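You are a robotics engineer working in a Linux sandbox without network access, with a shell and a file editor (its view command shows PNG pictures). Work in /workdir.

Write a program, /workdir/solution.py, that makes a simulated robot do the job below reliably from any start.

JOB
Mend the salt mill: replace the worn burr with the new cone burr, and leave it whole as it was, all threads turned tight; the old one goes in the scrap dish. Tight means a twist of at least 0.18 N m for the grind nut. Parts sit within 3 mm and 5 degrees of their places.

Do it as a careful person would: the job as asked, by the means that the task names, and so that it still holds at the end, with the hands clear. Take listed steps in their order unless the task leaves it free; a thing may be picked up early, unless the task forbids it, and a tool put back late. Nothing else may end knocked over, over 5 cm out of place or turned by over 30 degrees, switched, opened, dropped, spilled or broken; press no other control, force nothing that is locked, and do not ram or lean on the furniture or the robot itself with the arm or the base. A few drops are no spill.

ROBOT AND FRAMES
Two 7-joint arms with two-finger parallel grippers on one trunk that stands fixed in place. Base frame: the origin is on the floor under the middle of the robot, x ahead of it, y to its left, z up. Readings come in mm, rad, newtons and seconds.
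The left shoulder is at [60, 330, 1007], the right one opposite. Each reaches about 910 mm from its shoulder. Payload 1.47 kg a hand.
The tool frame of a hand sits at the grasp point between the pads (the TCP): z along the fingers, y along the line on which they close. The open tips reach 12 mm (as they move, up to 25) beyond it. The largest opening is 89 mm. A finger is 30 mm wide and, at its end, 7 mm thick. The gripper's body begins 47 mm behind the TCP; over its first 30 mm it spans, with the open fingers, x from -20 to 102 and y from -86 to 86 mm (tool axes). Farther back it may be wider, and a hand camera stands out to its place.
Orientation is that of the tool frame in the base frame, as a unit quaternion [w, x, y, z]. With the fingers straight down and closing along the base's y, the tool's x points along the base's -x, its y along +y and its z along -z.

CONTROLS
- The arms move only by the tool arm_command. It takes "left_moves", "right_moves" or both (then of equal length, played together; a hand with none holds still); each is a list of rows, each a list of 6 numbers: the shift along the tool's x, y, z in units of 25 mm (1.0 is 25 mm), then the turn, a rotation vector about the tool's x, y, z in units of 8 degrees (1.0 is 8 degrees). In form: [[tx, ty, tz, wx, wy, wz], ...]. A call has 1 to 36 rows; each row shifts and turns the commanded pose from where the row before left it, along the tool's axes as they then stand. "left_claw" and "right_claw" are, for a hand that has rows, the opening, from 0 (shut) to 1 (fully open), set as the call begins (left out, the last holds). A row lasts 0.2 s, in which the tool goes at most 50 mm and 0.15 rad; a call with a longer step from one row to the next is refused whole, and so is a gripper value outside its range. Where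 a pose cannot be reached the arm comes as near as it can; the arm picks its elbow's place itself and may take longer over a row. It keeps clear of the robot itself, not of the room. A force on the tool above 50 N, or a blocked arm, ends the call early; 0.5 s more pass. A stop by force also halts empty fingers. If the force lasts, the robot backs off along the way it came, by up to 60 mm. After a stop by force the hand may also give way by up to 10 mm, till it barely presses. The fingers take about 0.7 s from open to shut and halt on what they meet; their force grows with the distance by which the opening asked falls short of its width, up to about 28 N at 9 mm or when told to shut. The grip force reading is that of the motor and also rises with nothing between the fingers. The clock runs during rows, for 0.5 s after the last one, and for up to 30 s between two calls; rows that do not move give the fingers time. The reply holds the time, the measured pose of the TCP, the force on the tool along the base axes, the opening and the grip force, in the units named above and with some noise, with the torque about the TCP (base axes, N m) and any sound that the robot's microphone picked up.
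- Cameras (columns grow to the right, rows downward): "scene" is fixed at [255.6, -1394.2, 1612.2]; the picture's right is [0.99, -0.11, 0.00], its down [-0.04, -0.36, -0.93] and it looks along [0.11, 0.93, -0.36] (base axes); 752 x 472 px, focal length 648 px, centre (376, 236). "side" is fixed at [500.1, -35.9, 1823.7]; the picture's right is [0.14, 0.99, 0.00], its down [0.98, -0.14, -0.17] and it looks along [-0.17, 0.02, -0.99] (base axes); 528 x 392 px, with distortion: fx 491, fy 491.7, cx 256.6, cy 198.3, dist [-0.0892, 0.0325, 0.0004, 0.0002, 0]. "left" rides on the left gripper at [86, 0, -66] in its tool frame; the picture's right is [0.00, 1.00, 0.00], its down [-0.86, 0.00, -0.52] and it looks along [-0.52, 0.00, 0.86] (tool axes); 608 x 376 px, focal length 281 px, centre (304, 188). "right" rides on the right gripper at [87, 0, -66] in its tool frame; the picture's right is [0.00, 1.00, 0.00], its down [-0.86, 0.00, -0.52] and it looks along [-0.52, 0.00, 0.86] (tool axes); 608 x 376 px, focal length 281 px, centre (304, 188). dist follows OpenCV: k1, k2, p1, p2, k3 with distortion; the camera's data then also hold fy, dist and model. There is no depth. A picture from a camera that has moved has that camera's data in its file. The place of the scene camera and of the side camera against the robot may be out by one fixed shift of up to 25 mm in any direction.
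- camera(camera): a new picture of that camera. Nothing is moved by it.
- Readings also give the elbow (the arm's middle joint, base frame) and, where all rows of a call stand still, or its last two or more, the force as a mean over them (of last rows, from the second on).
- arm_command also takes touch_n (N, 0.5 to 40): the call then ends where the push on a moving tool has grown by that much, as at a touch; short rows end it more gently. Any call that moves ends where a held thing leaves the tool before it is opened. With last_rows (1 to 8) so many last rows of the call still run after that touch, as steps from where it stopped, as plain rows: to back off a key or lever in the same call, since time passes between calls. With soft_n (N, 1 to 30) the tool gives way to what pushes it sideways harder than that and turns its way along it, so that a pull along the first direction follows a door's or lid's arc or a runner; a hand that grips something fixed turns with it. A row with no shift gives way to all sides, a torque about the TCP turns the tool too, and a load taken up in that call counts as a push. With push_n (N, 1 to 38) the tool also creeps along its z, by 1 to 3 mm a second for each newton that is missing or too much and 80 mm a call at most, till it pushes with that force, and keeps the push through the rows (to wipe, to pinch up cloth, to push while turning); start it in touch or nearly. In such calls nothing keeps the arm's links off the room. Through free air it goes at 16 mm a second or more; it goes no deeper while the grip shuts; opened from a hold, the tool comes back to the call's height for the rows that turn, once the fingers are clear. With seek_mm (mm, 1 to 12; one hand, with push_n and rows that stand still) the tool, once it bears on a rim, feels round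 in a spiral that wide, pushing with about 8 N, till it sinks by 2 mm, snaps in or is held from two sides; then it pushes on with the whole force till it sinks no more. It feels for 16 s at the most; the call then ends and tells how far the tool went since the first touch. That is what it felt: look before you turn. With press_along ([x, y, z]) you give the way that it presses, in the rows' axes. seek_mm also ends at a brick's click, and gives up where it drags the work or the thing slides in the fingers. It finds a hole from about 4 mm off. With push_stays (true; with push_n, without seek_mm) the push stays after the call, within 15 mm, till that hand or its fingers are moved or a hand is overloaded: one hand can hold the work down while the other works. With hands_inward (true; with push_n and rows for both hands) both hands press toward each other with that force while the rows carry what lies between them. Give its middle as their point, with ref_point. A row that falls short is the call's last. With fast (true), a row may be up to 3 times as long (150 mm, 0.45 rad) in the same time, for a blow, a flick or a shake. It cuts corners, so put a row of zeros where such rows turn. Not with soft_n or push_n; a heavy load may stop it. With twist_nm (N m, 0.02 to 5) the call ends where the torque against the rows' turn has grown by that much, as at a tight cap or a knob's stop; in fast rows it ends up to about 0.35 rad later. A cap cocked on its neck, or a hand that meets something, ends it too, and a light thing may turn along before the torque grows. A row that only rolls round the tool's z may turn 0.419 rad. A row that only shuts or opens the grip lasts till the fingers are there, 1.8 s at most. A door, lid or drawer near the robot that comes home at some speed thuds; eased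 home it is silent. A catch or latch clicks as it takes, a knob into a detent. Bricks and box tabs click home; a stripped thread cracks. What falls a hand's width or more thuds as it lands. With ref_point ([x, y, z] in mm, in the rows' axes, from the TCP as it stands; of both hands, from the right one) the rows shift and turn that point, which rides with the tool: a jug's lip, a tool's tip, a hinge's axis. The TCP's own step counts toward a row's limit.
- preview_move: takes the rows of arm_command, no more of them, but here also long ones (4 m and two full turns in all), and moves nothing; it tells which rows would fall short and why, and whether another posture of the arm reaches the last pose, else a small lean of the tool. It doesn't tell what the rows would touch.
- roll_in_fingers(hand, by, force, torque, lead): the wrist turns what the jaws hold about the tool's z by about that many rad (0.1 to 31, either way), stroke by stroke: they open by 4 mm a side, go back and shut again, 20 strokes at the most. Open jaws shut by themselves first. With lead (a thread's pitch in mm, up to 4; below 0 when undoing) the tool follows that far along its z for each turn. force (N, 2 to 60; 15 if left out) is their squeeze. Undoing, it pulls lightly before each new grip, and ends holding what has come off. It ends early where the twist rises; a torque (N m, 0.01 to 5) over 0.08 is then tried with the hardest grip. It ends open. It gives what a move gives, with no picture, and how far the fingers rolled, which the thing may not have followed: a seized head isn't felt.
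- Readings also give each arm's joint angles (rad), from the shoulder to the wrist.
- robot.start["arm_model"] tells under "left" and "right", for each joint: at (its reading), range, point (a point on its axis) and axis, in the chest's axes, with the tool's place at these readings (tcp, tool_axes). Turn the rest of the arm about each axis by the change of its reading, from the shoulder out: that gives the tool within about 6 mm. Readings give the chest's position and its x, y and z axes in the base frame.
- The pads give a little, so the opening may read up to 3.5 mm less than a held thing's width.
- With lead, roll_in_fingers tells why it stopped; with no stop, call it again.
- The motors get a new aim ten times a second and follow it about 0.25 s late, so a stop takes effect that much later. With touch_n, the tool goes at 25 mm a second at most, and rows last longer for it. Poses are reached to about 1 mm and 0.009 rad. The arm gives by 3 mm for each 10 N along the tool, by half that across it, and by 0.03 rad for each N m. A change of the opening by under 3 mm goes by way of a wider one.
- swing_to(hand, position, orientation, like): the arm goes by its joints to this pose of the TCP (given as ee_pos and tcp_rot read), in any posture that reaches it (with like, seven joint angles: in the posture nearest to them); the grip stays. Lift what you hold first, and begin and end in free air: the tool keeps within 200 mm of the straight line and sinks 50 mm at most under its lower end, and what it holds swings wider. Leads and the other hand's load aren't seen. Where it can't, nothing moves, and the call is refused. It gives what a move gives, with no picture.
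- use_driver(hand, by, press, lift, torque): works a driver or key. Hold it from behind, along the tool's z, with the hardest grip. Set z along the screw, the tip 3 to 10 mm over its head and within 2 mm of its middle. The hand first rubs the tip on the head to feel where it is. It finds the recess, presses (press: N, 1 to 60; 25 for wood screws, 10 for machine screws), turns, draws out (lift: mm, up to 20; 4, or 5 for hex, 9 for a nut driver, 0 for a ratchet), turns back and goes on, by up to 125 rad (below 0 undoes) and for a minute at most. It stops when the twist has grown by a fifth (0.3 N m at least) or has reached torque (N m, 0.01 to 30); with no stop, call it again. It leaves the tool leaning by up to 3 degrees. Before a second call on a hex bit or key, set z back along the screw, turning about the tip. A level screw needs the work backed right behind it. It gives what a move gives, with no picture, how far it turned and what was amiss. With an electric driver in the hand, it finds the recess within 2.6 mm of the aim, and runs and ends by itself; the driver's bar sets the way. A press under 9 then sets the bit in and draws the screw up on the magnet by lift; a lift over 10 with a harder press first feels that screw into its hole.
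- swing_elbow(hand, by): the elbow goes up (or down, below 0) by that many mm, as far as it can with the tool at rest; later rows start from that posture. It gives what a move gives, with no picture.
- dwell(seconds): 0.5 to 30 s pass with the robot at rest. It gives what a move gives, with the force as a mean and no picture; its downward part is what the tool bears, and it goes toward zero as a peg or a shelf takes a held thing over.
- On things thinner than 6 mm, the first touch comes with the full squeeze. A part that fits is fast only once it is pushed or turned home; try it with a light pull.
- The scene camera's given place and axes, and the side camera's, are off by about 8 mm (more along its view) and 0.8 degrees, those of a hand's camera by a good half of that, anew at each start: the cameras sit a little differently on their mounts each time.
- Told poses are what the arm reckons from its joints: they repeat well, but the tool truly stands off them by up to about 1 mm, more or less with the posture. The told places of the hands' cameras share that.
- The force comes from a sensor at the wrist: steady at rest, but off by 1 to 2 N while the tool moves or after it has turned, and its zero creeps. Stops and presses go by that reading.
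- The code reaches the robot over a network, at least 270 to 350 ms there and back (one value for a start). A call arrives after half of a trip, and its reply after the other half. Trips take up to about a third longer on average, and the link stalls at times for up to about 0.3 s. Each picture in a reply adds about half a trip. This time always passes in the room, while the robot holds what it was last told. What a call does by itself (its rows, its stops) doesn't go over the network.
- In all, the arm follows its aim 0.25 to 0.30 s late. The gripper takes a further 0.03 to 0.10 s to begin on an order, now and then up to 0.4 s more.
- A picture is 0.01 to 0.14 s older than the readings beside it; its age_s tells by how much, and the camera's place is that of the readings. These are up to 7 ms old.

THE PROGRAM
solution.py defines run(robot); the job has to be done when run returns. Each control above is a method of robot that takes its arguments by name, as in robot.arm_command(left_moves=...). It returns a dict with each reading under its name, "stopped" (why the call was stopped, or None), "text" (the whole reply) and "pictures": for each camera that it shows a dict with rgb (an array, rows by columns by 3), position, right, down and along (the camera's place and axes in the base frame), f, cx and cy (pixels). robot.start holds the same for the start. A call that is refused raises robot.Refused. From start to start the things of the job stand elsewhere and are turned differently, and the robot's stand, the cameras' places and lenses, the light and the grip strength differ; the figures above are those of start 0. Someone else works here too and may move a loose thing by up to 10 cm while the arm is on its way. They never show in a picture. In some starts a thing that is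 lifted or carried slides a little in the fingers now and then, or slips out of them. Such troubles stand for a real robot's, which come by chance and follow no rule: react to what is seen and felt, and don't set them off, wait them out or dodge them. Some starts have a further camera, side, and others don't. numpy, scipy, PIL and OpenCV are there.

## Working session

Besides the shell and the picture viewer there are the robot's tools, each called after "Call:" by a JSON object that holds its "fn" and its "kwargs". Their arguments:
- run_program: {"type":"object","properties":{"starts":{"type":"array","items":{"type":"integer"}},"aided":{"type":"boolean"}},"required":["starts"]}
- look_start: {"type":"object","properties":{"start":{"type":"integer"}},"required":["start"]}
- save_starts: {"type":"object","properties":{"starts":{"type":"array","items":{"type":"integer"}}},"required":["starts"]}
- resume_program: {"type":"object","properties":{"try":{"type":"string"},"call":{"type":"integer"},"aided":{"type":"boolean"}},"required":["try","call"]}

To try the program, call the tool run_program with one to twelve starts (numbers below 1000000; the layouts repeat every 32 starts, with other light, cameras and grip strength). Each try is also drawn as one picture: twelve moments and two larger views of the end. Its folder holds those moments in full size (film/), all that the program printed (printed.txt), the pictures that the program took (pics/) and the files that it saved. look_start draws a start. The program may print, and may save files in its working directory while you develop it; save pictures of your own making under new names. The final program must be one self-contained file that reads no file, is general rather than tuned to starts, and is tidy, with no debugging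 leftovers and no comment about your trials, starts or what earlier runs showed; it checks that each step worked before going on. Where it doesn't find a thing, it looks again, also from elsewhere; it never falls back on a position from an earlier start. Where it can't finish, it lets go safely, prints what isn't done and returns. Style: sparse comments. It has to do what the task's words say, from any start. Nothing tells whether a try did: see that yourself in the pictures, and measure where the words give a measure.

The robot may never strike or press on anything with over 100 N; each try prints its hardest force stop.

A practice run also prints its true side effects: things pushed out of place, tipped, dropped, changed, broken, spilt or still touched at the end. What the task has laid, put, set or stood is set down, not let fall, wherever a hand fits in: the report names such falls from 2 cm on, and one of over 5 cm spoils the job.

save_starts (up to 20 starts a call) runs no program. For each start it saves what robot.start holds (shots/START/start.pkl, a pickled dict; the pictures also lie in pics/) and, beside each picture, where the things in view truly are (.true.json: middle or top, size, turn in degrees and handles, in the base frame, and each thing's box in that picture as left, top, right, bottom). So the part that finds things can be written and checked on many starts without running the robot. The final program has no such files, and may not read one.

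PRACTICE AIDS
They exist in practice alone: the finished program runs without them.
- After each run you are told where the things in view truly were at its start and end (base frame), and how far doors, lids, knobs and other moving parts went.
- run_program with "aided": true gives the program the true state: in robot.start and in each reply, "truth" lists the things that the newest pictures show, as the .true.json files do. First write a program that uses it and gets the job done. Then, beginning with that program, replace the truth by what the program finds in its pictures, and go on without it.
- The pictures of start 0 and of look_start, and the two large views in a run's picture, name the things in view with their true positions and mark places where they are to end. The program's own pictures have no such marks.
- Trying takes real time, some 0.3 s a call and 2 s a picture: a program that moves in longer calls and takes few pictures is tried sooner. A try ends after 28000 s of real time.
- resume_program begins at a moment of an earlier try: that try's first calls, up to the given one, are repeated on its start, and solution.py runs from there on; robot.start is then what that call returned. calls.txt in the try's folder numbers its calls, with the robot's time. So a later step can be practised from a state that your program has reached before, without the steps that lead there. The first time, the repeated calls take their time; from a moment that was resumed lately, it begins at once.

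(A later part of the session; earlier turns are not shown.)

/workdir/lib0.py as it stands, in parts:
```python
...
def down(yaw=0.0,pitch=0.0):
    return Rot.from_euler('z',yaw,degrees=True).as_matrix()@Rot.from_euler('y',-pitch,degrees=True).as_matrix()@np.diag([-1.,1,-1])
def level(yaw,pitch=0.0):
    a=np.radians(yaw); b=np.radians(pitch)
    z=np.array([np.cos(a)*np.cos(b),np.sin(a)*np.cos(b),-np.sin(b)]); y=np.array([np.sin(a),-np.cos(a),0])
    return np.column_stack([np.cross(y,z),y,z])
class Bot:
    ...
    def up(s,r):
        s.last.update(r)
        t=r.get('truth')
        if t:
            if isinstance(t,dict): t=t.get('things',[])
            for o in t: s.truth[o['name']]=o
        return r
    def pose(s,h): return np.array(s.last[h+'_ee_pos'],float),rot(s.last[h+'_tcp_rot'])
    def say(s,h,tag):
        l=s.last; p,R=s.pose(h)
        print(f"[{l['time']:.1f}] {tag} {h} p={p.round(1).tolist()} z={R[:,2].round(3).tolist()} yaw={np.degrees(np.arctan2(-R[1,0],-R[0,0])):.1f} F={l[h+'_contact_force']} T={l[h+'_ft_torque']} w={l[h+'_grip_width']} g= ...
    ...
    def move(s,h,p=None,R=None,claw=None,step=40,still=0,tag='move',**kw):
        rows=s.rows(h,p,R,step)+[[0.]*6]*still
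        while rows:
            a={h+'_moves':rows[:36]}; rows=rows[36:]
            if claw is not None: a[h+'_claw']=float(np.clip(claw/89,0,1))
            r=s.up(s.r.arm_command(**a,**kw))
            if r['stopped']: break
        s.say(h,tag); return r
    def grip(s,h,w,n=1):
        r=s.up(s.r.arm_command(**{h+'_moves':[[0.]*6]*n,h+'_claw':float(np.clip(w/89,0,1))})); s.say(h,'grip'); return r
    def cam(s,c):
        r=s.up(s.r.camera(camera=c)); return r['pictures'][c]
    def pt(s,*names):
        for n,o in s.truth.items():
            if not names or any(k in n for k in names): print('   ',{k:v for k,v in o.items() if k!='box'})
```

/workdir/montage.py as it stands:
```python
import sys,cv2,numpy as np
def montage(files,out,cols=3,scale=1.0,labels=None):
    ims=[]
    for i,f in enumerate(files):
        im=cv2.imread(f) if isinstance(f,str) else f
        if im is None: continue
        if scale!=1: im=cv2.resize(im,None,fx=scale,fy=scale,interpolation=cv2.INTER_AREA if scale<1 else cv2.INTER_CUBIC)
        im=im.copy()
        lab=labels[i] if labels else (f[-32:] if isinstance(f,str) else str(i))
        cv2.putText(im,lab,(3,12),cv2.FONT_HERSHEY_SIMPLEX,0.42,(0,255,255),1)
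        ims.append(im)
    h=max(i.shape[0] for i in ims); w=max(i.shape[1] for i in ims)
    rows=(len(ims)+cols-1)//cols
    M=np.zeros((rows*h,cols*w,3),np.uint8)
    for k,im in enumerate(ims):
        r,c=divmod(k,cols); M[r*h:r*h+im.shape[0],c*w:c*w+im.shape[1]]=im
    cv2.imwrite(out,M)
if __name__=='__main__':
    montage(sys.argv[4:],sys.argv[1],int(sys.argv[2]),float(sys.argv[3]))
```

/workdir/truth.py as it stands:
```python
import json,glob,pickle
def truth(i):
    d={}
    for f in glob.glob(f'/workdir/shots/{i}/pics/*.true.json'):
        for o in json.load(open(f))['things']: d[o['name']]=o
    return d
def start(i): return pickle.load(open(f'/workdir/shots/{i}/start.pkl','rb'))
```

View /workdir/runs/003_start3/film.png

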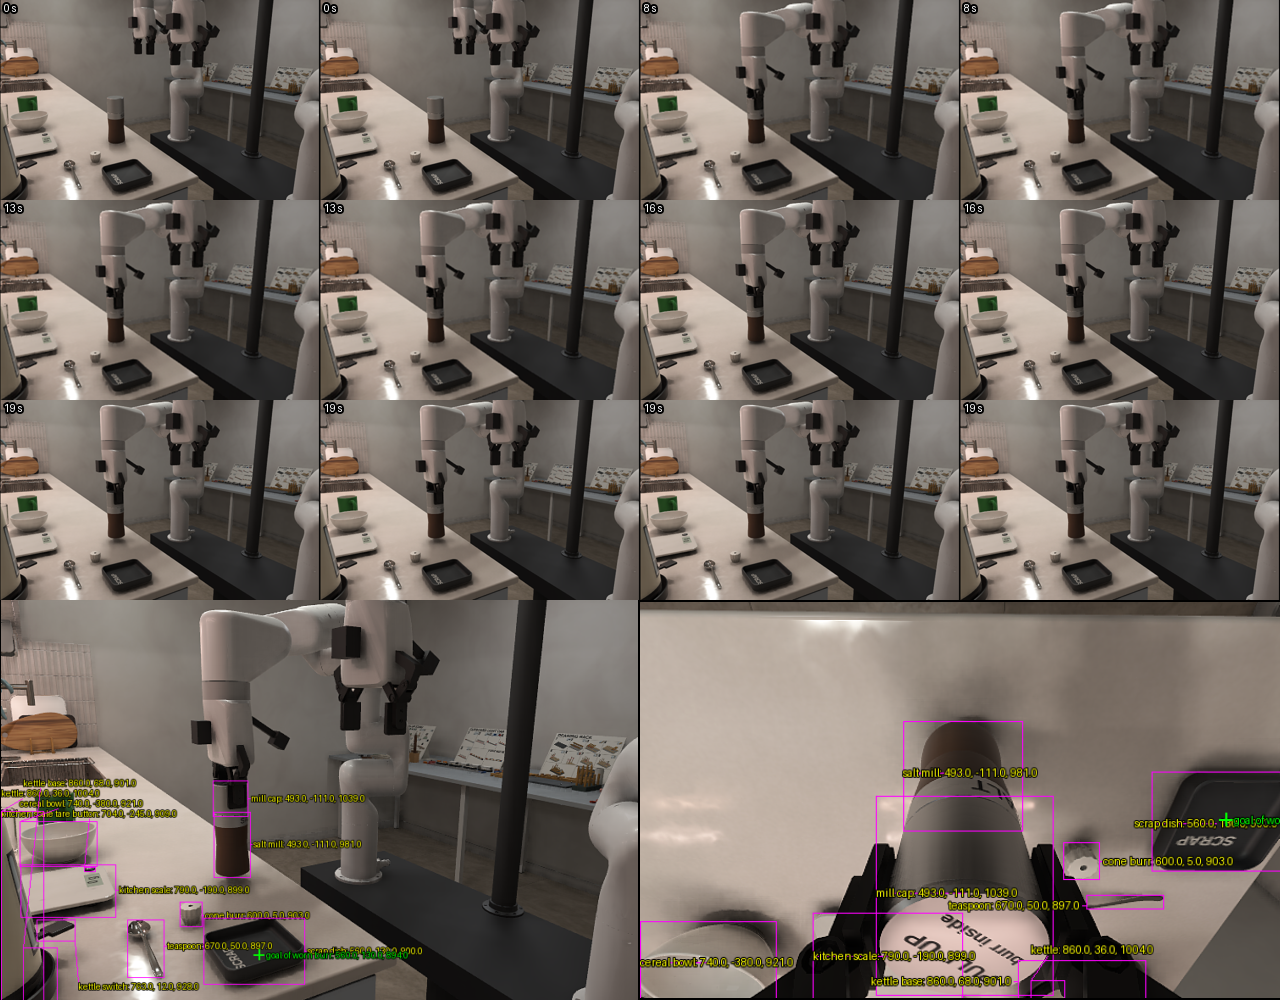

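```bash
cd /workdir && cat > kin.py <<'E'
import numpy as np
from scipy.spatial.transform import Rotation as Rot
from scipy.optimize import least_squares
class Kin:
    def __init__(s,m,chest=(0,0,1007)):
        s.q0=np.array(m['at']); s.lo,s.hi=np.array(m['range']).T
        s.pt=np.array(m['point'])+chest; s.ax=np.array(m['axis']); s.ax/=np.linalg.norm(s.ax,axis=1)[:,None]
        s.tcp=np.array(m['tcp'])+chest; s.R=np.array(m['tool_axes']).T
    def fk(s,q,full=False):
        R=np.eye(3);t=np.zeros(3);P=[]
        for i in range(7):
            P.append(R@s.pt[i]+t)
            Ri=Rot.from_rotvec(s.ax[i]*(q[i]-s.q0[i])).as_matrix()
            t=R@(s.pt[i]-Ri@s.pt[i])+t; R=R@Ri
        p=R@s.tcp+t
        return (p,R@s.R,np.array(P)) if full else (p,R@s.R)
    def ik(s,p,R,q,w=1.0):
        q=np.clip(q,s.lo+.06,s.hi-.06)
        def f(x):
            a,B=s.fk(x); return np.r_[a-p,200*Rot.from_matrix(B@R.T).as_rotvec(),w*(x-q)]
        r=least_squares(f,q,bounds=(s.lo+.05,s.hi-.05),max_nfev=60)
        return r.x,np.linalg.norm(r.fun[:6])
E
python3 -c "
from truth import *; from kin import *; from lib0 import *
import cv2
im=cv2.imread('runs/003_start3/pics/012_scene.png'); cv2.imwrite('v/a.png',cv2.resize(im[0:360,180:500],None,fx=3,fy=3,interpolation=cv2.INTER_CUBIC))
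s=start(3); K=Kin(s['arm_model']['left'])
np.set_printoptions(precision=2,suppress=True,linewidth=200)
rng=np.random.default_rng(0)
for m,yaw in (((493,-111),-45),((645,-245),-45),((457,-51),-45)):
  sols=[]
  for k in range(25):
    q,e=K.ik(np.r_[m,940],level(yaw),rng.uniform(K.lo,K.hi)*.7,w=0.2)
    if e<1:
        P=K.fk(q,True)[2]; sols.append((P[3][2],q,P))
  print(m)
  for z,q,P in sorted(sols,key=lambda t:-t[0])[:9]: print('  ',q,'elbow',P[3].round(),'wrist',P[5].round())
"
```

```text
(493, -111)
   [ 2.02  0.78 -1.21  2.32 -3.    0.99 -2.5 ] elbow [  10.  111. 1202.] wrist [ 286.   31. 1001.]
   [ 2.02  0.78 -1.21  2.32 -3.    0.99 -2.5 ] elbow [  10.  111. 1202.] wrist [ 286.   31. 1001.]
   [ 0.99  0.75 -0.22  2.23  0.04 -1.4   0.14] elbow [ 200.  137. 1186.] wrist [326.  71. 865.]
   [ 0.51  0.77  0.34  2.23 -0.03 -1.4  -0.23] elbow [ 261.  198. 1182.] wrist [306.  51. 866.]
   [-0.49  0.94  1.28  2.32  3.    0.99  2.33] elbow [ 300.  402. 1167.] wrist [358. 103. 992.]
   [-0.49  0.94  1.28  2.32  3.    0.99  2.33] elbow [ 300.  402. 1167.] wrist [358. 103. 992.]
   [ 1.48  0.96 -0.81  2.24  0.13 -1.36  0.61] elbow [ 122.   73. 1145.] wrist [349.  94. 878.]
   [-0.53  1.06  1.31  2.32  2.99  0.97  2.21] elbow [ 312.  419. 1138.] wrist [362. 107. 985.]
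   [ 0.05  1.03  0.9   2.24 -0.12 -1.37 -0.72] elbow [ 325.  274. 1130.] wrist [283.  28. 883.]
(645, -245)
   [0.15 1.12 0.93 1.36 3.   0.6  2.45] elbow [ 328.  248. 1106.] wrist [505. -36. 998.]
   [0.07 1.23 1.08 1.35 2.98 0.58 2.28] elbow [ 341.  263. 1081.] wrist [511. -30. 990.]
   [ 1.49  1.25 -1.1   1.36 -3.    0.6  -2.24] elbow [ 130.   49. 1076.] wrist [ 428. -113.  987.]
   [ 0.82  1.18 -0.09  1.25 -0.   -0.86  0.09] elbow [ 262.  121. 1072.] wrist [475. -66. 864.]
   [ 0.66  1.19  0.23  1.26 -0.05 -0.85 -0.17] elbow [ 283.  143. 1070.] wrist [461. -80. 865.]
   [ 0.89  1.19 -0.24  1.25  0.02 -0.86  0.21] elbow [ 252.  111. 1069.] wrist [482. -59. 866.]
   [ 0.53  1.23  0.5   1.26 -0.1  -0.84 -0.4 ] elbow [ 300.  162. 1061.] wrist [449. -92. 870.]
   [ 1.04  1.25 -0.55  1.26  0.07 -0.85  0.48] elbow [ 231.   92. 1058.] wrist [495. -46. 873.]
   [ 1.04  1.25 -0.56  1.26  0.07 -0.85  0.48] elbow [ 231.   92. 1058.] wrist [495. -46. 873.]
(457, -51)
   [ 0.74  0.66  0.    2.47 -0.04 -1.56 -0.  ] elbow [ 223.  180. 1206.] wrist [282. 123. 864.]
   [ 0.94  0.68 -0.2   2.47 -0.01 -1.56  0.13] elbow [ 201.  156. 1204.] wrist [289. 130. 865.]
   [ 0.36  0.72  0.43  2.47 -0.1  -1.54 -0.27] elbow [ 267.  230. 1196.] wrist [268. 109. 867.]
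   [ 1.26  0.76 -0.56  2.47  0.05 -1.56  0.37] elbow [ 158.  116. 1188.] wrist [302. 143. 869.]
   [-0.75  0.89  1.38  2.56  2.95  1.02  2.36] elbow [ 266.  452. 1183.] wrist [320. 161. 994.]
   [ 0.12  0.82  0.68  2.48 -0.14 -1.52 -0.48] elbow [ 296.  268. 1178.] wrist [258.  99. 873.]
   [ 0.    0.9   0.82  2.48 -0.16 -1.51 -0.61] elbow [ 312.  292. 1161.] wrist [252.  93. 878.]
   [-0.01  0.91  0.83  2.48 -0.16 -1.51 -0.62] elbow [ 313.  294. 1159.] wrist [251.  92. 878.]
   [ 1.63  1.04 -0.98  2.48  0.14 -1.52  0.8 ] elbow [  88.   60. 1130.] wrist [321. 162. 887.]
```

View /workdir/v/a.png

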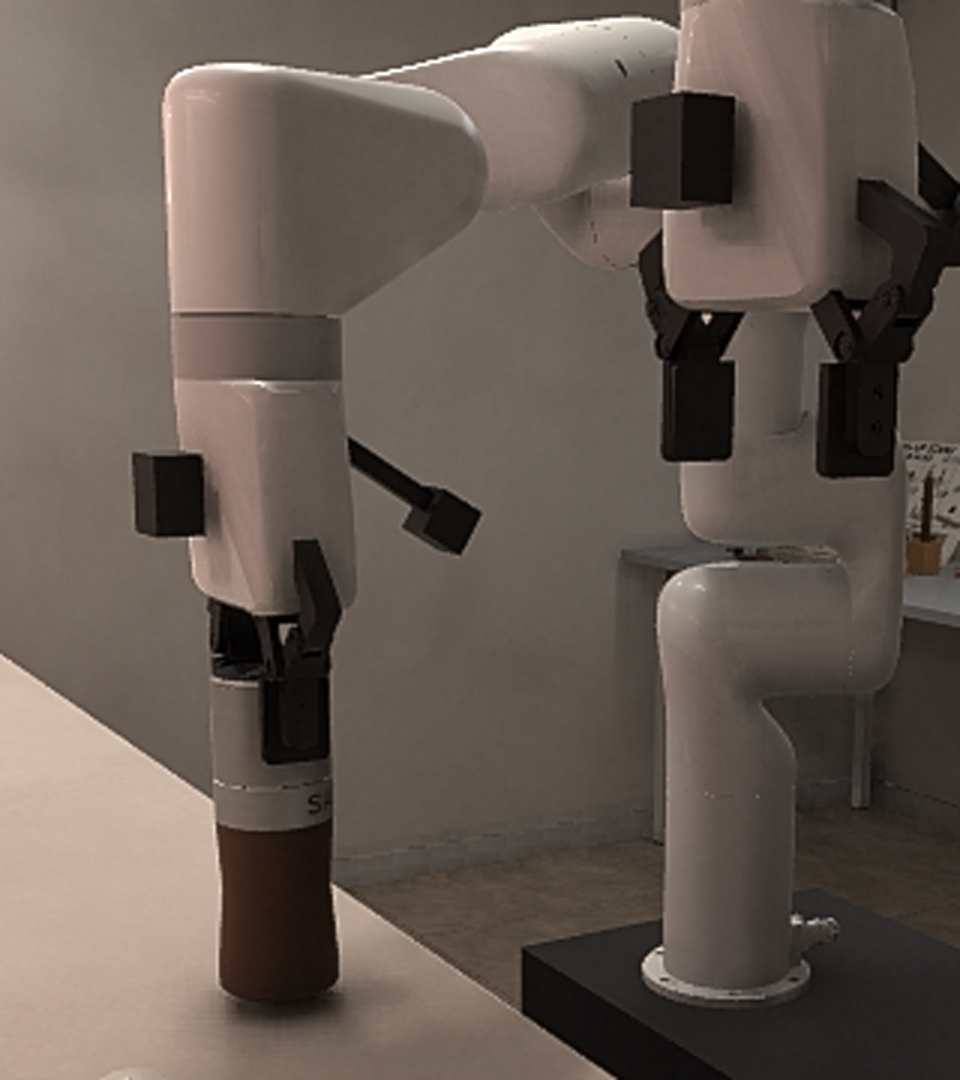

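```bash
cd /workdir && python3 -c "
from truth import *; from kin import *; from lib0 import *
s=start(3); K=Kin(s['arm_model']['left'])
np.set_printoptions(precision=2,suppress=True,linewidth=200)
for m in ((493,-111),(645,-245),(457,-51),(488,19),(491,-187)):
  for yaw in (0,-15,-30,-45):
    q=K.q0.copy(); p0,R0=K.fk(q); R1=down(yaw,55); p1=np.r_[m,962]; w=Rot.from_matrix(R0.T@R1).as_rotvec()
    for t in np.linspace(0,1,12):
        q,e=K.ik(p0+(p1-p0)*t,R0@Rot.from_rotvec(w*t).as_matrix(),q)
    P=K.fk(q,True)[2]
    print(m,yaw,round(e,1),q,'elbow',P[3].round(),'wrist',P[5].round())
"
```

```text
(493, -111) 0 0.0 [ 0.92  0.27  0.07  1.97 -1.34  0.79 -1.2 ] elbow [ 134.  226. 1276.] wrist [ 307.  -40. 1126.]
(493, -111) -15 0.0 [ 0.84  0.2   0.04  2.07 -1.55  0.5  -1.22] elbow [ 131.  248. 1284.] wrist [ 331.    6. 1125.]
(493, -111) -30 0.0 [ 0.75  0.19  0.    2.06 -1.86  0.2  -1.14] elbow [ 138.  257. 1285.] wrist [ 368.   41. 1129.]
(493, -111) -45 0.0 [ 1.25  0.26 -0.57  2.3  -0.42 -0.38 -2.68] elbow [ 124.  227. 1279.] wrist [ 346.   83. 1048.]
(645, -245) 0 0.0 [ 1.03  1.01 -0.24  0.87 -0.79  0.81 -1.75] elbow [ 213.  100. 1119.] wrist [ 435. -170. 1092.]
(645, -245) -15 0.0 [ 1.01  0.87 -0.3   1.16 -0.77  0.43 -1.89] elbow [ 209.  120. 1157.] wrist [ 455. -119. 1084.]
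(645, -245) -30 0.0 [ 0.96  0.83 -0.29  1.3  -0.54  0.13 -2.3 ] elbow [ 216.  134. 1168.] wrist [ 473.  -80. 1062.]
(645, -245) -45 0.0 [ 0.72  0.81  0.06  1.36 -0.19  0.01 -3.  ] elbow [ 245.  164. 1171.] wrist [ 479.  -64. 1042.]
(457, -51) 0 0.0 [ 0.77  0.06  0.21  2.23 -1.39  0.77 -1.13] elbow [ 102.  275. 1297.] wrist [ 273.   18. 1130.]
(457, -51) -15 0.0 [ 0.66 -0.01  0.19  2.31 -1.63  0.47 -1.14] elbow [  93.  292. 1300.] wrist [ 297.   63. 1130.]
(457, -51) -30 0.0 [ 0.57 -0.    0.15  2.28 -2.05  0.18 -0.97] elbow [  99.  296. 1300.] wrist [ 335.   92. 1139.]
(457, -51) -45 0.2 [ 1.18  0.05 -0.47  2.57 -0.18 -0.43 -3.  ] elbow [ 105.  283. 1297.] wrist [ 291.  130. 1042.]
(488, 19) 0 0.0 [ 0.61 -0.05  0.16  2.35 -1.5   0.61 -1.13] elbow [  85.  302. 1302.] wrist [ 304.   88. 1130.]
(488, 19) -15 0.0 [ 0.51 -0.08  0.12  2.38 -1.83  0.31 -1.07] elbow [  81.  311. 1303.] wrist [ 330.  130. 1133.]
(488, 19) -30 0.1 [ 0.66 -0.04 -0.11  2.26 -2.52  0.05 -0.61] elbow [  96.  309. 1302.] wrist [ 366.  140. 1155.]
(488, 19) -45 0.0 [ 1.19  0.03 -0.8   2.56 -0.77 -0.5  -2.65] elbow [ 112.  301. 1299.] wrist [ 343.  214. 1049.]
(491, -187) 0 0.0 [ 1.07  0.46  0.01  1.69 -1.22  0.87 -1.27] elbow [ 145.  174. 1246.] wrist [ 302. -114. 1122.]
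(491, -187) -15 0.0 [ 1.01  0.37 -0.03  1.83 -1.39  0.57 -1.31] elbow [ 145.  199. 1261.] wrist [ 325.  -67. 1119.]
(491, -187) -30 0.0 [ 0.97  0.35 -0.12  1.88 -1.59  0.25 -1.32] elbow [ 149.  210. 1265.] wrist [ 362.  -28. 1119.]
(491, -187) -45 0.0 [ 1.4   0.45 -0.7   2.05 -0.66 -0.3  -2.29] elbow [ 120.  175. 1254.] wrist [ 368.   17. 1063.]
```

```bash
cd /workdir && cat > e2.py <<'E'
def run(robot):
    b=Bot(robot)
    m=np.array(b.truth['salt mill']['centre']); 
    b.move('right',[m[0]+20,m[1]-150,1200],down(-95),tag='aside')
    H=down(-8,55); d=np.array([H[0,2],H[1,2],0]); d/=np.linalg.norm(d)
    g=np.r_[m[:2],962]-8*d
    b.move('left',g-110*d+[0,0,120],H,tag='pre0')
    b.move('left',g-80*d,H,tag='pre1')
    b.cam('left'); b.cam('right')
    b.move('left',g,H,step=15,tag='at mill')
    b.grip('left',0)
    b.cam('left'); b.cam('scene'); b.pt('mill')
    b.move('right',[m[0],m[1],1120],down(-188),tag='above')
    b.cam('right')
    b.move('right',[m[0],m[1],1035],down(-188),step=15,tag='at cap')
    b.grip('right',0)
    b.cam('scene');b.cam('right')
    for k in range(8):
        p,R=b.pose('right')
        r=b.move('right',p+[0,0,2],None,still=3,tag='pull'); b.say('left','')
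    print(r['text'])
    b.cam('scene'); b.pt('mill','nut','burr')
    b.move('right',[m[0],m[1],1110],down(-188),step=10,tag='lift')
    b.cam('scene'); b.cam('left'); b.cam('right'); b.pt()
E
cat lib0.py e2.py > solution.py
```

```text
(no output)
```

Call:
{"fn": "run_program", "kwargs": {"starts": [3], "aided": true}}

```text
start 3: the program ran to its end; ended at 40 s after 28 calls; force stops 0; side effects: sm body is still touched; sm cap is still touched; picture: runs/004_start3/film.png
truly, at the start (base frame, mm): salt mill middle [493.0, -111.0, 962.0], turned -133.0 degrees; cone burr middle [600.0, 5.0, 903.0], turned 177.0 degrees; mill cap middle [493.0, -111.0, 1020.0], turned -133.0 degrees; scrap top [560.0, 130.0, 894.0], turned -90.0 degrees; scrap dish middle [560.0, 130.0, 900.0], turned -90.0 degrees; teaspoon middle [670.0, 50.0, 897.0], turned -90.0 degrees
truly, at the end (base frame, mm): salt mill middle [492.0, -111.0, 962.0], turned -133.0 degrees; cone burr middle [600.0, 5.0, 903.0], turned 177.0 degrees; grind nut middle [492.0, -111.0, 1028.0], turned -133.0 degrees; mill cap middle [492.0, -111.0, 1095.0], turned -132.0 degrees; worn burr middle [492.0, -111.0, 1008.0], turned -133.0 degrees; scrap top [560.0, 130.0, 894.0], turned -90.0 degrees; teaspoon middle [670.0, 50.0, 897.0], turned -90.0 degrees; scrap dish middle [560.0, 130.0, 900.0], turned -90.0 degrees; kitchen scale tare button middle [704.0, -245.0, 909.0], slid to -0.0 (shut 0.0, open 2.0); kettle switch middle [763.0, 12.0, 928.0], turned to 0.0 degrees (shut 0.0, open 14.0); kitchen scale middle [790.0, -190.0, 899.0], turned -90.0 degrees; cereal bowl middle [740.0, -380.0, 921.0], turned -90.0 degrees; kettle middle [860.0, 36.0, 1004.0], turned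 -90.0 degrees; kettle lid middle [861.0, 64.0, 1105.0], turned to -0.0 degrees (shut 0.0, open 82.0); kettle base middle [860.0, 68.0, 901.0], turned -90.0 degrees
truly, parts that move: kitchen scale tare button slides from 0 (shut) to 2 (open) mm: -0 at the start, -0 to -0 on the way, -0 at the end; kettle switch turns from 0 (shut) to 14 (open) degrees: 0 at the start, 0 to 0 on the way, 0 at the end; cutlery drawer slides from 0 (shut) to 420 (open) mm: 0 at the start, 0 to 0 on the way, 0 at the end; kettle lid turns from 0 (shut) to 82 (open) degrees: -0 at the start, -0 to -0 on the way, -0 at the end
ize': [29.0, 29.0, 26.0], 'yaw': 177.0, 'tilt': 0, 'foot_top_z': [890.0, 916.0]}
    {'name': 'mill cap', 'centre': [492.0, -111.0, 1095.0], 'size': [56.0, 56.0, 50.0], 'yaw': -132.0, 'tilt': 0, 'foot_top_z': [1070.0, 1119.0]}
    {'name': 'scrap', 'top': [560.0, 130.0, 894.0], 'size': [94.0, 94.0], 'yaw': -90.0}
    {'name': 'scrap dish', 'centre': [560.0, 130.0, 900.0], 'size': [100.0, 100.0, 20.0], 'yaw': -90.0, 'tilt': 0, 'foot_top_z': [890.0, 910.0]}
    {'name': 'teaspoon', 'centre': [670.0, 50.0, 897.0], 'size': [140.0, 29.0, 14.0], 'yaw': -90.0, 'tilt': 0, 'foot_top_z': [890.0, 904.0], 'handles': [[670.0, 69.0, 897.0]]}
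    {'name': 'kitchen scale tare button', 'centre': [704.0, -245.0, 909.0], 'handles': [[704.0, -245.0, 911.0]], 'moves': 'slides', 'axis': [0.0, 0.0, -1.0], 'now': -0.0, 'shut_open': [0.0, 2.0]}
    {'name': 'cereal bowl', 'centre': [740.0, -380.0, 921.0], 'size': [130.0, 128.0, 62.0], 'yaw': -90.0, 'tilt': 0, 'foot_top_z': [890.0, 952.0]}
    {'name': 'kitchen scale', 'centre': [790.0, -190.0, 899.0], 'size': [170.0, 220.0, 18.0], 'yaw': -90.0, 'tilt': 0, 'foot_top_z': [890.0, 908.0]}
    {'name': 'kettle switch', 'centre': [763.0, 12.0, 928.0], 'handles': [[759.0, 10.0, 932.0]], 'moves': 'turns', 'axis': [0.5, -0.87, 0.0], 'pivot': [797.0, 32.0, 928.0], 'now': 0.0, 'shut_open': [0.0, 14.0]}
    {'name': 'cutlery tray', 'centre': [647.0, -387.0, 750.0], 'size': [290.0, 360.0, 50.0], 'yaw': -90.0, 'tilt': 0, 'foot_top_z': [725.0, 775.0]}
    {'name': 'kettle', 'centre': [860.0, 36.0, 1004.0], 'size': [219.0, 156.0, 196.0], 'yaw': -90.0, 'tilt': 0, 'foot_top_z': [906.0, 1102.0], 'handles': [[860.0, -57.0, 1019.0]]}
    {'name': 'cutlery drawer', 'centre': [651.0, -423.0, 750.0], 'handles': [[443.0, -423.0, 829.0]], 'moves': 'slides', 'axis': [-1.0, 0.0, 0.0], 'now': 0.0, 'shut_open': [0.0, 420.0]}
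    {'name': 'kettle base', 'centre': [860.0, 68.0, 901.0], 'size': [179.0, 179.0, 23.0], 'yaw': -90.0, 'tilt': 0, 'foot_top_z': [890.0, 913.0]}
    {'name': 'kettle lid', 'centre': [861.0, 64.0, 1105.0], 'handles': [[860.0, 81.0, 1128.0]], 'moves': 'turns', 'axis': [1.0, 0.0, 0.0], 'pivot': [860.0, 6.0, 1105.0], 'now': -0.0, 'shut_open': [0.0, 82.0]}
    {'name': 'grind nut', 'centre': [492.0, -111.0, 1028.0], 'size': [28.0, 28.0, 14.0], 'yaw': -133.0, 'tilt': 0, 'foot_top_z': [1021.0, 1035.0]}
    {'name': 'worn burr', 'centre': [492.0, -111.0, 1008.0], 'size': [29.0, 29.0, 26.0], 'yaw': -133.0, 'tilt': 0, 'foot_top_z': [995.0, 1021.0]}
```

```bash
cd /workdir && grep '^\[' runs/004_start3/printed.txt | cut -c1-200; grep -i -E 'sound|heard|click' runs/004_start3/printed.txt; ls runs/004_start3/pics/*.png | tail -11; python3 montage.py v/m1.png 3 0.9 $(ls runs/004_start3/pics/*.png | tail -11)
```

```text
[3.2] aside right p=[513.3, -261.8, 1200.6] z=[-0.004, -0.001, -1.0] yaw=-95.2 F=[-1.5, 2.1, 1.5] T=[-0.36, -0.23, -0.03] w=88.9 g=0.1 stop=None
[5.4] pre0 left p=[376.3, -94.5, 1082.5] z=[0.811, -0.112, -0.575] yaw=-8.1 F=[0.3, 0.1, 0.1] T=[0.01, 0.06, -0.02] w=88.9 g=0.0 stop=None
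[7.1] pre1 left p=[406.6, -99.3, 961.7] z=[0.812, -0.113, -0.573] yaw=-8.3 F=[0.0, 0.2, 0.4] T=[-0.01, 0.04, -0.01] w=88.9 g=0.0 stop=None
[10.3] at mill left p=[484.6, -109.5, 961.3] z=[0.812, -0.116, -0.572] yaw=-7.7 F=[-0.1, -0.3, 0.4] T=[0.03, 0.04, 0.03] w=88.9 g=0.0 stop=None
[12.2] grip left p=[484.7, -109.6, 961.3] z=[0.812, -0.116, -0.572] yaw=-7.7 F=[-0.4, -0.4, 0.5] T=[0.03, 0.03, 0.04] w=54.2 g=27.4 stop=None
[16.5] above right p=[493.9, -110.7, 1119.7] z=[0.0, -0.0, -1.0] yaw=171.9 F=[-1.2, 2.6, 1.3] T=[-0.43, -0.19, -0.03] w=88.9 g=0.0 stop=None
[19.1] at cap right p=[493.5, -111.1, 1035.9] z=[0.0, 0.002, -1.0] yaw=171.9 F=[-1.4, 2.6, 1.7] T=[-0.42, -0.21, -0.03] w=88.9 g=0.1 stop=None
[21.1] grip right p=[492.9, -111.1, 1035.3] z=[0.0, 0.002, -1.0] yaw=171.9 F=[-1.9, 2.4, 1.3] T=[-0.36, -0.24, 0.01] w=55.3 g=28.1 stop=None
[23.9] pull right p=[493.1, -111.3, 1037.1] z=[0.0, -0.0, -1.0] yaw=171.9 F=[-1.5, 2.7, 0.9] T=[-0.43, -0.21, -0.02] w=55.3 g=27.5 stop=None
[23.9]  left p=[484.6, -109.6, 961.3] z=[0.812, -0.116, -0.572] yaw=-7.7 F=[-0.6, -0.6, 0.3] T=[0.04, 0.02, 0.02] w=54.2 g=27.7 stop=None
[25.5] pull right p=[492.9, -111.0, 1039.1] z=[0.0, -0.0, -1.0] yaw=171.9 F=[-1.5, 2.6, 0.7] T=[-0.43, -0.21, -0.03] w=55.3 g=27.8 stop=None
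[25.5]  left p=[484.6, -109.6, 961.3] z=[0.812, -0.116, -0.572] yaw=-7.7 F=[-0.4, -0.6, 0.4] T=[0.02, 0.05, 0.02] w=54.2 g=27.7 stop=None
[27.2] pull right p=[493.0, -111.1, 1041.0] z=[0.0, -0.0, -1.0] yaw=171.9 F=[-1.5, 2.7, 0.7] T=[-0.45, -0.23, -0.02] w=55.3 g=27.1 stop=None
[27.2]  left p=[484.6, -109.6, 961.3] z=[0.812, -0.116, -0.572] yaw=-7.7 F=[-0.5, -0.3, 0.3] T=[0.01, 0.04, 0.0] w=54.2 g=27.4 stop=None
[28.9] pull right p=[493.4, -111.1, 1043.0] z=[0.0, -0.0, -1.0] yaw=171.9 F=[-1.5, 2.8, 0.6] T=[-0.46, -0.22, -0.03] w=55.3 g=27.5 stop=None
[28.9]  left p=[484.6, -109.6, 961.3] z=[0.812, -0.116, -0.572] yaw=-7.7 F=[-0.4, -0.4, 0.3] T=[0.01, 0.03, 0.01] w=54.2 g=28.3 stop=None
[30.6] pull right p=[492.9, -111.4, 1044.8] z=[0.0, -0.0, -1.0] yaw=171.9 F=[-1.6, 2.8, 0.9] T=[-0.45, -0.23, -0.03] w=55.3 g=27.5 stop=None
[30.6]  left p=[484.6, -109.6, 961.3] z=[0.812, -0.116, -0.572] yaw=-7.7 F=[-0.2, -0.4, 0.4] T=[0.01, 0.05, 0.01] w=54.2 g=27.4 stop=None
[32.2] pull right p=[492.9, -111.1, 1047.5] z=[0.0, -0.0, -1.0] yaw=171.9 F=[-1.6, 2.6, 0.7] T=[-0.41, -0.24, -0.03] w=55.3 g=27.7 stop=None
[32.2]  left p=[484.6, -109.6, 961.3] z=[0.812, -0.116, -0.572] yaw=-7.7 F=[-0.3, -0.3, 0.3] T=[0.01, 0.05, 0.01] w=54.2 g=27.7 stop=None
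[33.9] pull right p=[492.9, -111.3, 1049.3] z=[0.0, -0.0, -1.0] yaw=171.9 F=[-1.5, 2.8, 0.7] T=[-0.45, -0.23, -0.02] w=55.3 g=27.6 stop=None
[33.9]  left p=[484.6, -109.6, 961.3] z=[0.812, -0.116, -0.572] yaw=-7.7 F=[-0.2, -0.3, 0.4] T=[0.01, 0.06, 0.01] w=54.2 g=28.1 stop=None
[35.5] pull right p=[492.8, -111.4, 1051.3] z=[0.0, -0.0, -1.0] yaw=171.9 F=[-1.4, 2.7, 0.7] T=[-0.44, -0.2, -0.03] w=55.3 g=27.3 stop=None
[35.5]  left p=[484.6, -109.6, 961.3] z=[0.812, -0.116, -0.572] yaw=-7.7 F=[-0.1, -0.3, 0.3] T=[0.0, 0.05, 0.0] w=54.2 g=27.6 stop=None
[38.4] lift right p=[492.6, -110.8, 1109.9] z=[0.0, 0.002, -1.0] yaw=172.5 F=[-1.3, 2.9, 0.9] T=[-0.47, -0.19, -0.03] w=55.3 g=27.3 stop=None
runs/004_start3/pics/005_left.png
runs/004_start3/pics/006_right.png
runs/004_start3/pics/010_left.png
runs/004_start3/pics/011_scene.png
runs/004_start3/pics/013_right.png
runs/004_start3/pics/017_scene.png
runs/004_start3/pics/018_right.png
runs/004_start3/pics/029_scene.png
runs/004_start3/pics/031_scene.png
runs/004_start3/pics/032_left.png
runs/004_start3/pics/033_right.png
```

View /workdir/v/m1.png

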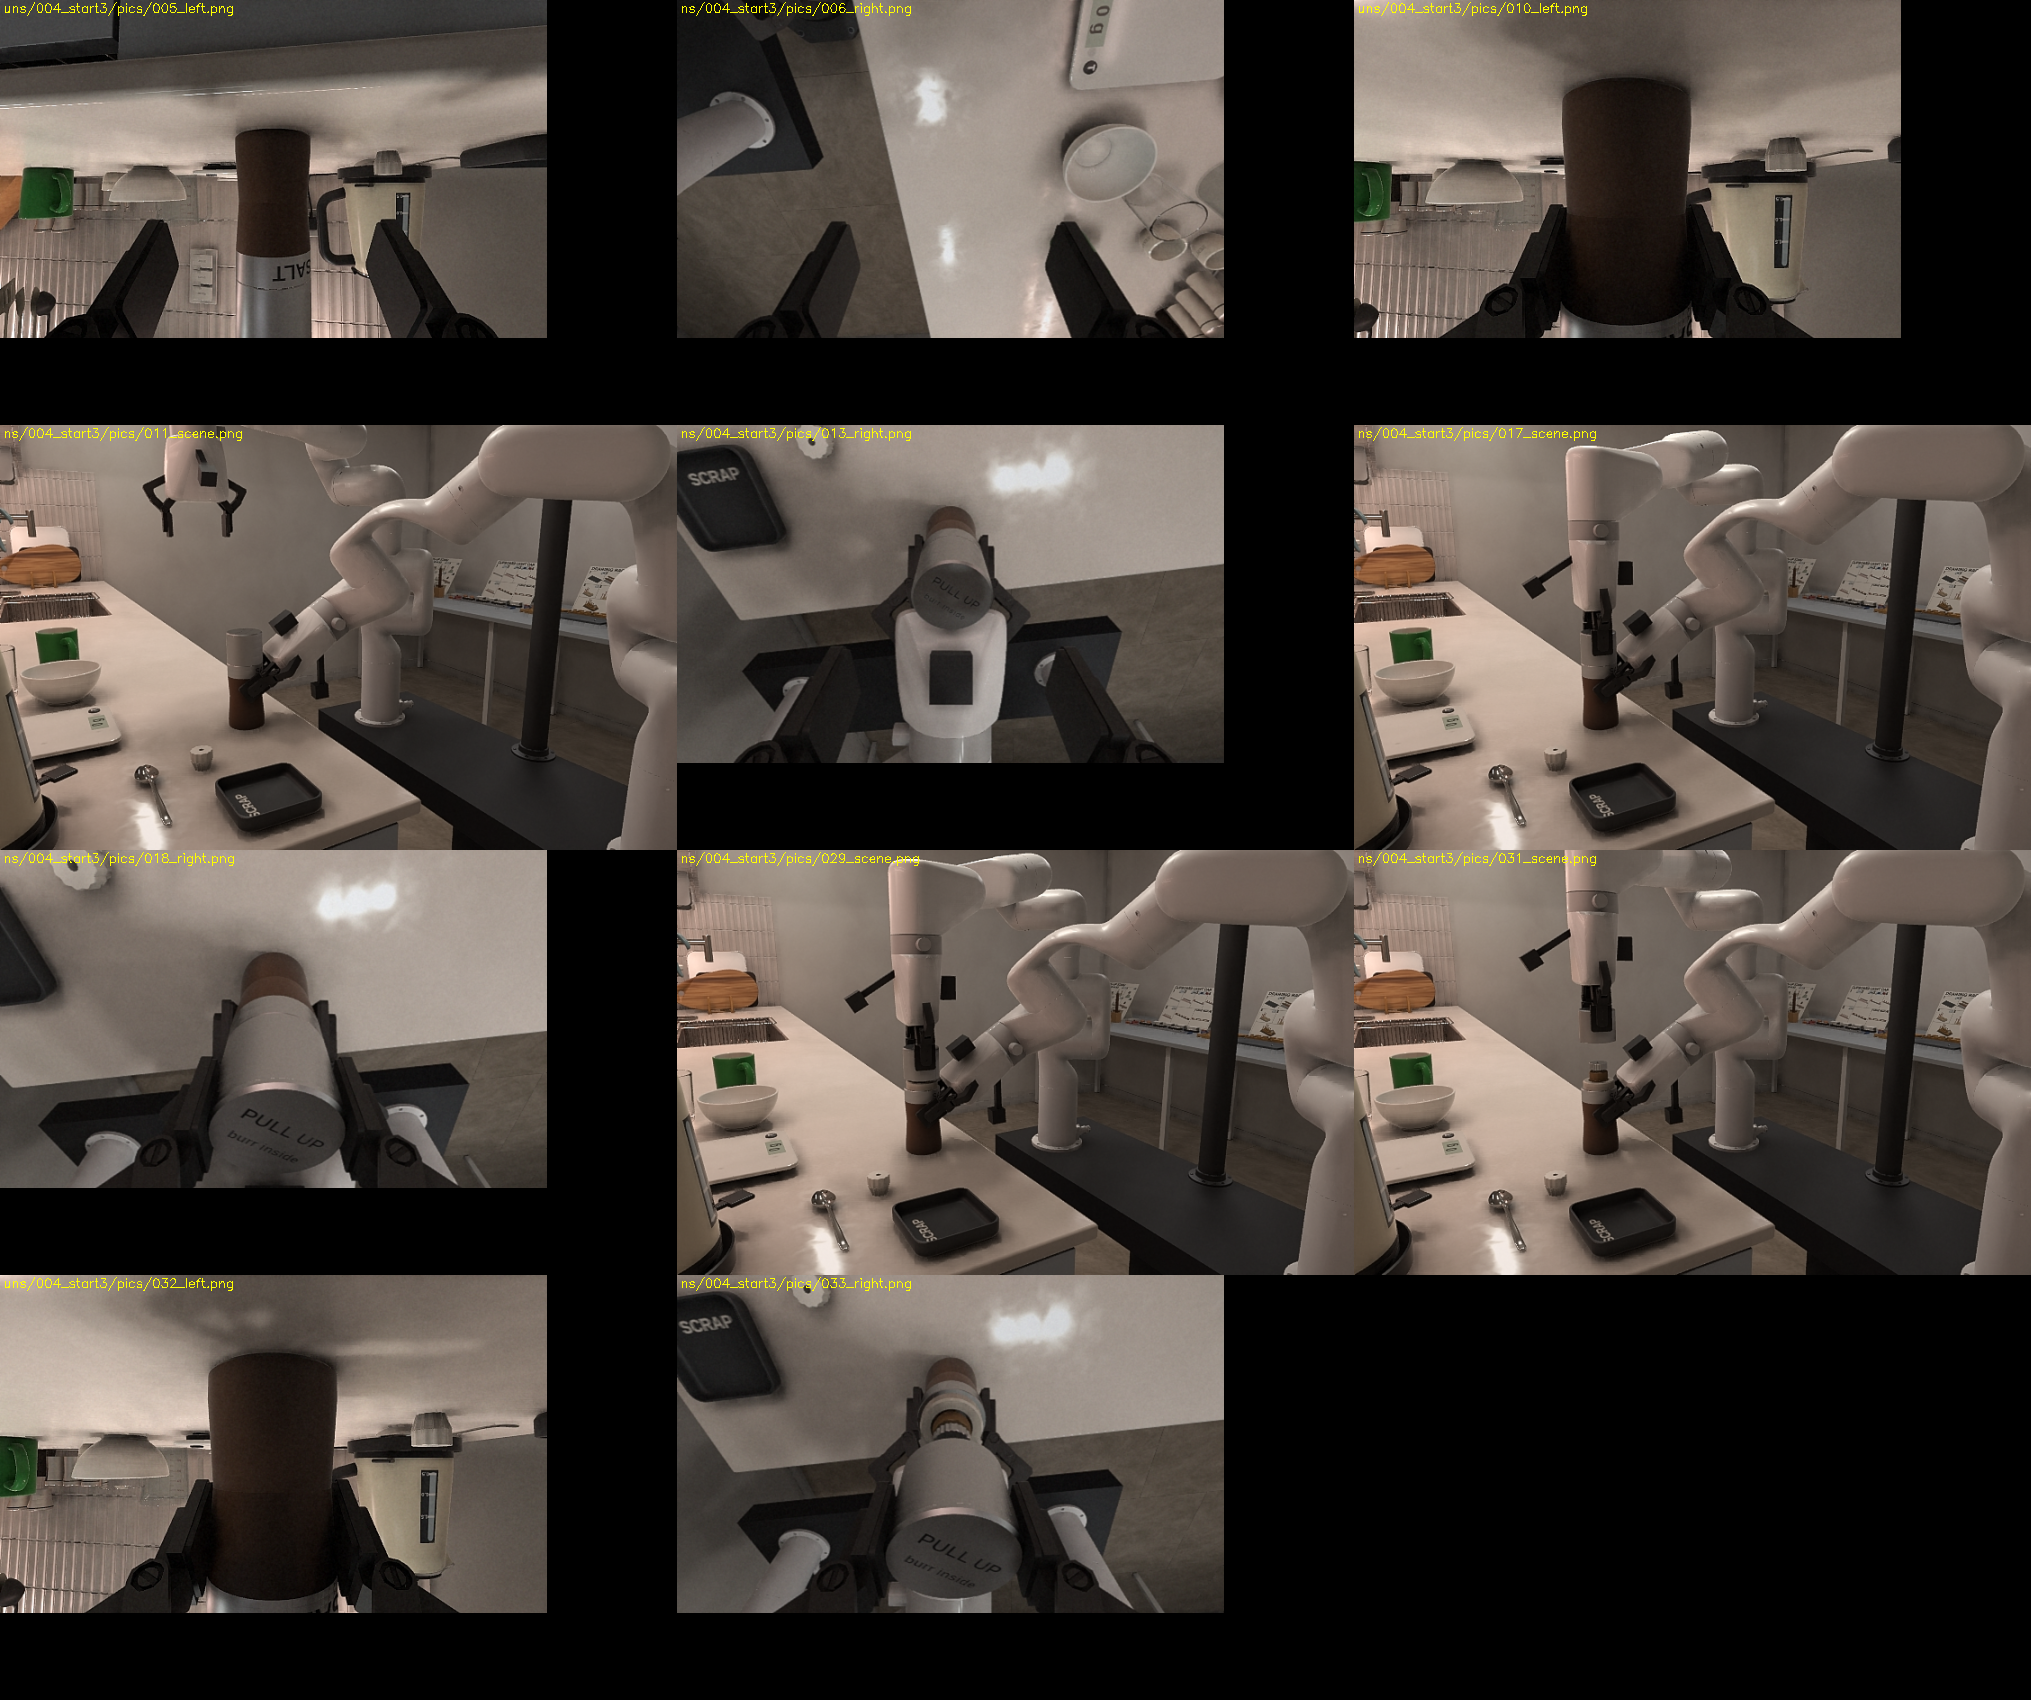

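```bash
cd /workdir && cat > e3.py <<'E'
def run(robot):
    b=Bot(robot); b.cam('right')
    m=np.array([492.4,-111.0]); D=down(-188)
    P=np.array([540,-260.])
    b.move('right',np.r_[P,1110],D)
    b.move('right',np.r_[P,945],D)
    r=b.move('right',np.r_[P,920],D,step=5,touch_n=3,tag='touch'); 
    b.grip('right',89)
    b.move('right',np.r_[P,1000],D); b.cam('right'); b.pt('cap')
    b.move('right',np.r_[P,1100],D)
    b.move('right',np.r_[m,1100],D); b.cam('right')
    b.move('right',np.r_[m,1060],D); b.cam('right')
    b.move('right',np.r_[m,1043],D,claw=50); b.cam('right')
    b.grip('right',0); b.cam('right'); b.cam('scene')
    r=b.up(robot.roll_in_fingers(hand='right',by=-3,force=15,lead=-1.0)); print(r['text']); b.cam('right'); b.pt('nut','burr','salt')
E
cat lib0.py e3.py > solution.py
```

```text
(no output)
```

Call:
{"fn": "resume_program", "kwargs": {"try": "004_start3", "call": 28, "aided": true}}

```text
start 3: the program ran to its end; ended at 78 s after 19 calls; force stops 0; side effects: sm body is still touched; picture: runs/005_start3/film.png
truly, at the start (base frame, mm): salt mill middle [493.0, -111.0, 962.0], turned -133.0 degrees; cone burr middle [600.0, 5.0, 903.0], turned 177.0 degrees; mill cap middle [493.0, -111.0, 1020.0], turned -133.0 degrees; scrap top [560.0, 130.0, 894.0], turned -90.0 degrees; scrap dish middle [560.0, 130.0, 900.0], turned -90.0 degrees; teaspoon middle [670.0, 50.0, 897.0], turned -90.0 degrees
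truly, at the end (base frame, mm): salt mill middle [492.0, -111.0, 962.0], turned -133.0 degrees; cone burr middle [600.0, 5.0, 903.0], turned 177.0 degrees; grind nut middle [492.0, -111.0, 1028.0], turned -31.0 degrees; mill cap middle [540.0, -260.0, 915.0], turned -132.0 degrees; worn burr middle [493.0, -111.0, 1008.0], turned -113.0 degrees; scrap top [560.0, 130.0, 894.0], turned -90.0 degrees; teaspoon middle [670.0, 50.0, 897.0], turned -90.0 degrees; scrap dish middle [560.0, 130.0, 900.0], turned -90.0 degrees; kitchen scale tare button middle [704.0, -245.0, 909.0], slid to -0.0 (shut 0.0, open 2.0); kettle switch middle [763.0, 12.0, 928.0], turned to 0.0 degrees (shut 0.0, open 14.0); kitchen scale middle [790.0, -190.0, 899.0], turned -90.0 degrees; cereal bowl middle [740.0, -380.0, 921.0], turned -90.0 degrees; kettle middle [860.0, 36.0, 1004.0], turned -90.0 degrees; cutlery drawer middle [651.0, -423.0, 750.0], slid to 0.0 (shut 0.0, open 420.0); kettle base middle [860.0, 68.0, 901.0], turned -90.0 degrees
truly, parts that move: kitchen scale tare button slides from 0 (shut) to 2 (open) mm: -0 at the start, -0 to -0 on the way, -0 at the end; kettle switch turns from 0 (shut) to 14 (open) degrees: 0 at the start, 0 to 0 on the way, 0 at the end; cutlery drawer slides from 0 (shut) to 420 (open) mm: 0 at the start, 0 to 0 on the way, 0 at the end
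.002, -0.004, -1.0] yaw=172.2 F=[0.1, 0.1, -0.2] T=[-0.02, 0.01, 0.0] w=88.9 g=0.0 stop=None
[48.9] move right p=[539.5, -260.1, 999.9] z=[-0.004, 0.004, -1.0] yaw=171.6 F=[-0.1, 0.1, -0.6] T=[0.0, -0.01, -0.01] w=88.9 g=0.0 stop=None
    {'name': 'mill cap', 'centre': [540.0, -260.0, 915.0], 'size': [56.0, 56.0, 50.0], 'yaw': -132.0, 'tilt': 0, 'foot_top_z': [890.0, 940.0]}
[50.8] move right p=[539.9, -259.9, 1099.6] z=[-0.002, -0.002, -1.0] yaw=172.1 F=[-0.1, 0.0, -0.6] T=[-0.01, -0.02, -0.01] w=88.9 g=0.1 stop=None
[52.5] move right p=[492.0, -111.9, 1100.8] z=[-0.0, -0.004, -1.0] yaw=172.0 F=[-0.1, -0.4, 0.1] T=[0.03, -0.02, 0.01] w=88.9 g=0.1 stop=None
[54.4] move right p=[492.5, -110.3, 1060.1] z=[0.0, 0.006, -1.0] yaw=172.2 F=[-0.1, -0.1, -0.2] T=[0.0, -0.01, 0.0] w=88.9 g=0.0 stop=None
[56.0] move right p=[492.4, -111.0, 1043.4] z=[0.002, 0.006, -1.0] yaw=172.2 F=[-0.1, -0.1, -0.1] T=[0.01, -0.01, 0.01] w=50.0 g=0.1 stop=None
[58.0] grip right p=[492.3, -110.9, 1042.6] z=[-0.0, -0.002, -1.0] yaw=172.2 F=[0.4, 0.7, 0.0] T=[-0.07, 0.0, 0.03] w=28.7 g=27.3 stop=None
time: 77.6
left_ee_pos: [484.5, -109.5, 961.3]
left_tcp_rot: [0.46, 0.06, 0.885, -0.034]
left_contact_force: [0.6, 0.2, 0.4]
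left_mean force: [0.37, 0.07, 0.4]
left_ft_torque: [0.01, 0.12, -0.01]
left_grip_width: 54.2
left_gripper_force: 27.8
left_joint angles: [0.618, 0.216, 0.353, 2.054, -1.489, 0.696, -1.189]
left_elbow: [139.9, 251.1, 1283.0]
right_ee_pos: [491.1, -110.4, 1045.4]
right_tcp_rot: [0.001, 0.142, 0.99, -0.001]
right_contact_force: [1.4, -2.4, -1.0]
right_mean force: [1.44, -2.35, -1.17]
right_ft_torque: [0.38, 0.2, 0.03]
right_grip_width: 42.7
right_gripper_force: 0.0
right_joint angles: [0.667, 0.014, -0.195, 1.799, 0.0, 1.326, -2.388]
right_elbow: [109.9, -304.0, 1299.0]
chest position: [-0.1, -0.0, 1006.9]
chest axes: [[1.0, 0.0, 0.0], [0.0, 1.0, 0.0], [0.0, 0.0, 1.0]]
fingers rolled: -3.002
strokes: 3
    {'name': 'salt mill', 'centre': [492.0, -111.0, 962.0], 'size': [58.0, 58.0, 144.0], 'yaw': -133.0, 'tilt': 0, 'foot_top_z': [890.0, 1034.0]}
    {'name': 'cone burr', 'centre': [600.0, 5.0, 903.0], 'size': [29.0, 29.0, 26.0], 'yaw': 177.0, 'tilt': 0, 'foot_top_z': [890.0, 916.0]}
    {'name': 'grind nut', 'centre': [492.0, -111.0, 1028.0], 'size': [28.0, 28.0, 14.0], 'yaw': -31.0, 'tilt': 0, 'foot_top_z': [1021.0, 1035.0]}
    {'name': 'worn burr', 'centre': [493.0, -111.0, 1008.0], 'size': [29.0, 29.0, 26.0], 'yaw': -113.0, 'tilt': 0, 'foot_top_z': [995.0, 1021.0]}
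```

```bash
cd /workdir && grep '^\[' runs/005_start3/printed.txt | cut -c1-200|head -4; ls runs/005_start3/pics/*.png; cat runs/005_start3/calls.txt | tail -8; python3 -c "
import cv2,glob
from montage import montage
fs=sorted(glob.glob('runs/005_start3/pics/*right.png'))[-5:]
montage([cv2.imread(f)[110:376,184:424] for f in fs],'v/m1.png',3,2.5,[f[-13:] for f in fs])"
```

```text
[42.4] move right p=[539.7, -259.2, 1110.4] z=[0.002, 0.004, -1.0] yaw=172.1 F=[-1.5, 3.0, 0.7] T=[-0.48, -0.24, -0.02] w=55.3 g=27.8 stop=None
[44.2] move right p=[540.2, -261.9, 944.4] z=[0.002, -0.004, -1.0] yaw=171.6 F=[-1.5, 2.8, 1.0] T=[-0.46, -0.22, -0.02] w=55.3 g=27.4 stop=None
[46.1] touch right p=[540.9, -260.2, 930.3] z=[0.002, -0.004, -1.0] yaw=172.2 F=[-0.2, -0.2, 0.4] T=[0.0, 0.04, 0.02] w=55.3 g=27.6 stop=stopped in row 5 (right hand): the force on the tool changed by
[47.6] grip right p=[540.9, -260.2, 930.3] z=[0.002, -0.004, -1.0] yaw=172.2 F=[0.1, 0.1, -0.2] T=[-0.02, 0.01, 0.0] w=88.9 g=0.0 stop=None
runs/005_start3/pics/035_right.png
runs/005_start3/pics/036_right.png
runs/005_start3/pics/044_right.png
runs/005_start3/pics/047_right.png
runs/005_start3/pics/050_right.png
runs/005_start3/pics/052_right.png
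runs/005_start3/pics/055_right.png
runs/005_start3/pics/056_scene.png
runs/005_start3/pics/059_right.png
40 54.7 s camera
41 56.0 s arm_command
42 56.3 s camera
43 58.0 s arm_command
44 58.3 s camera
45 58.8 s camera
46 77.6 s roll_in_fingers
47 77.9 s camera
```

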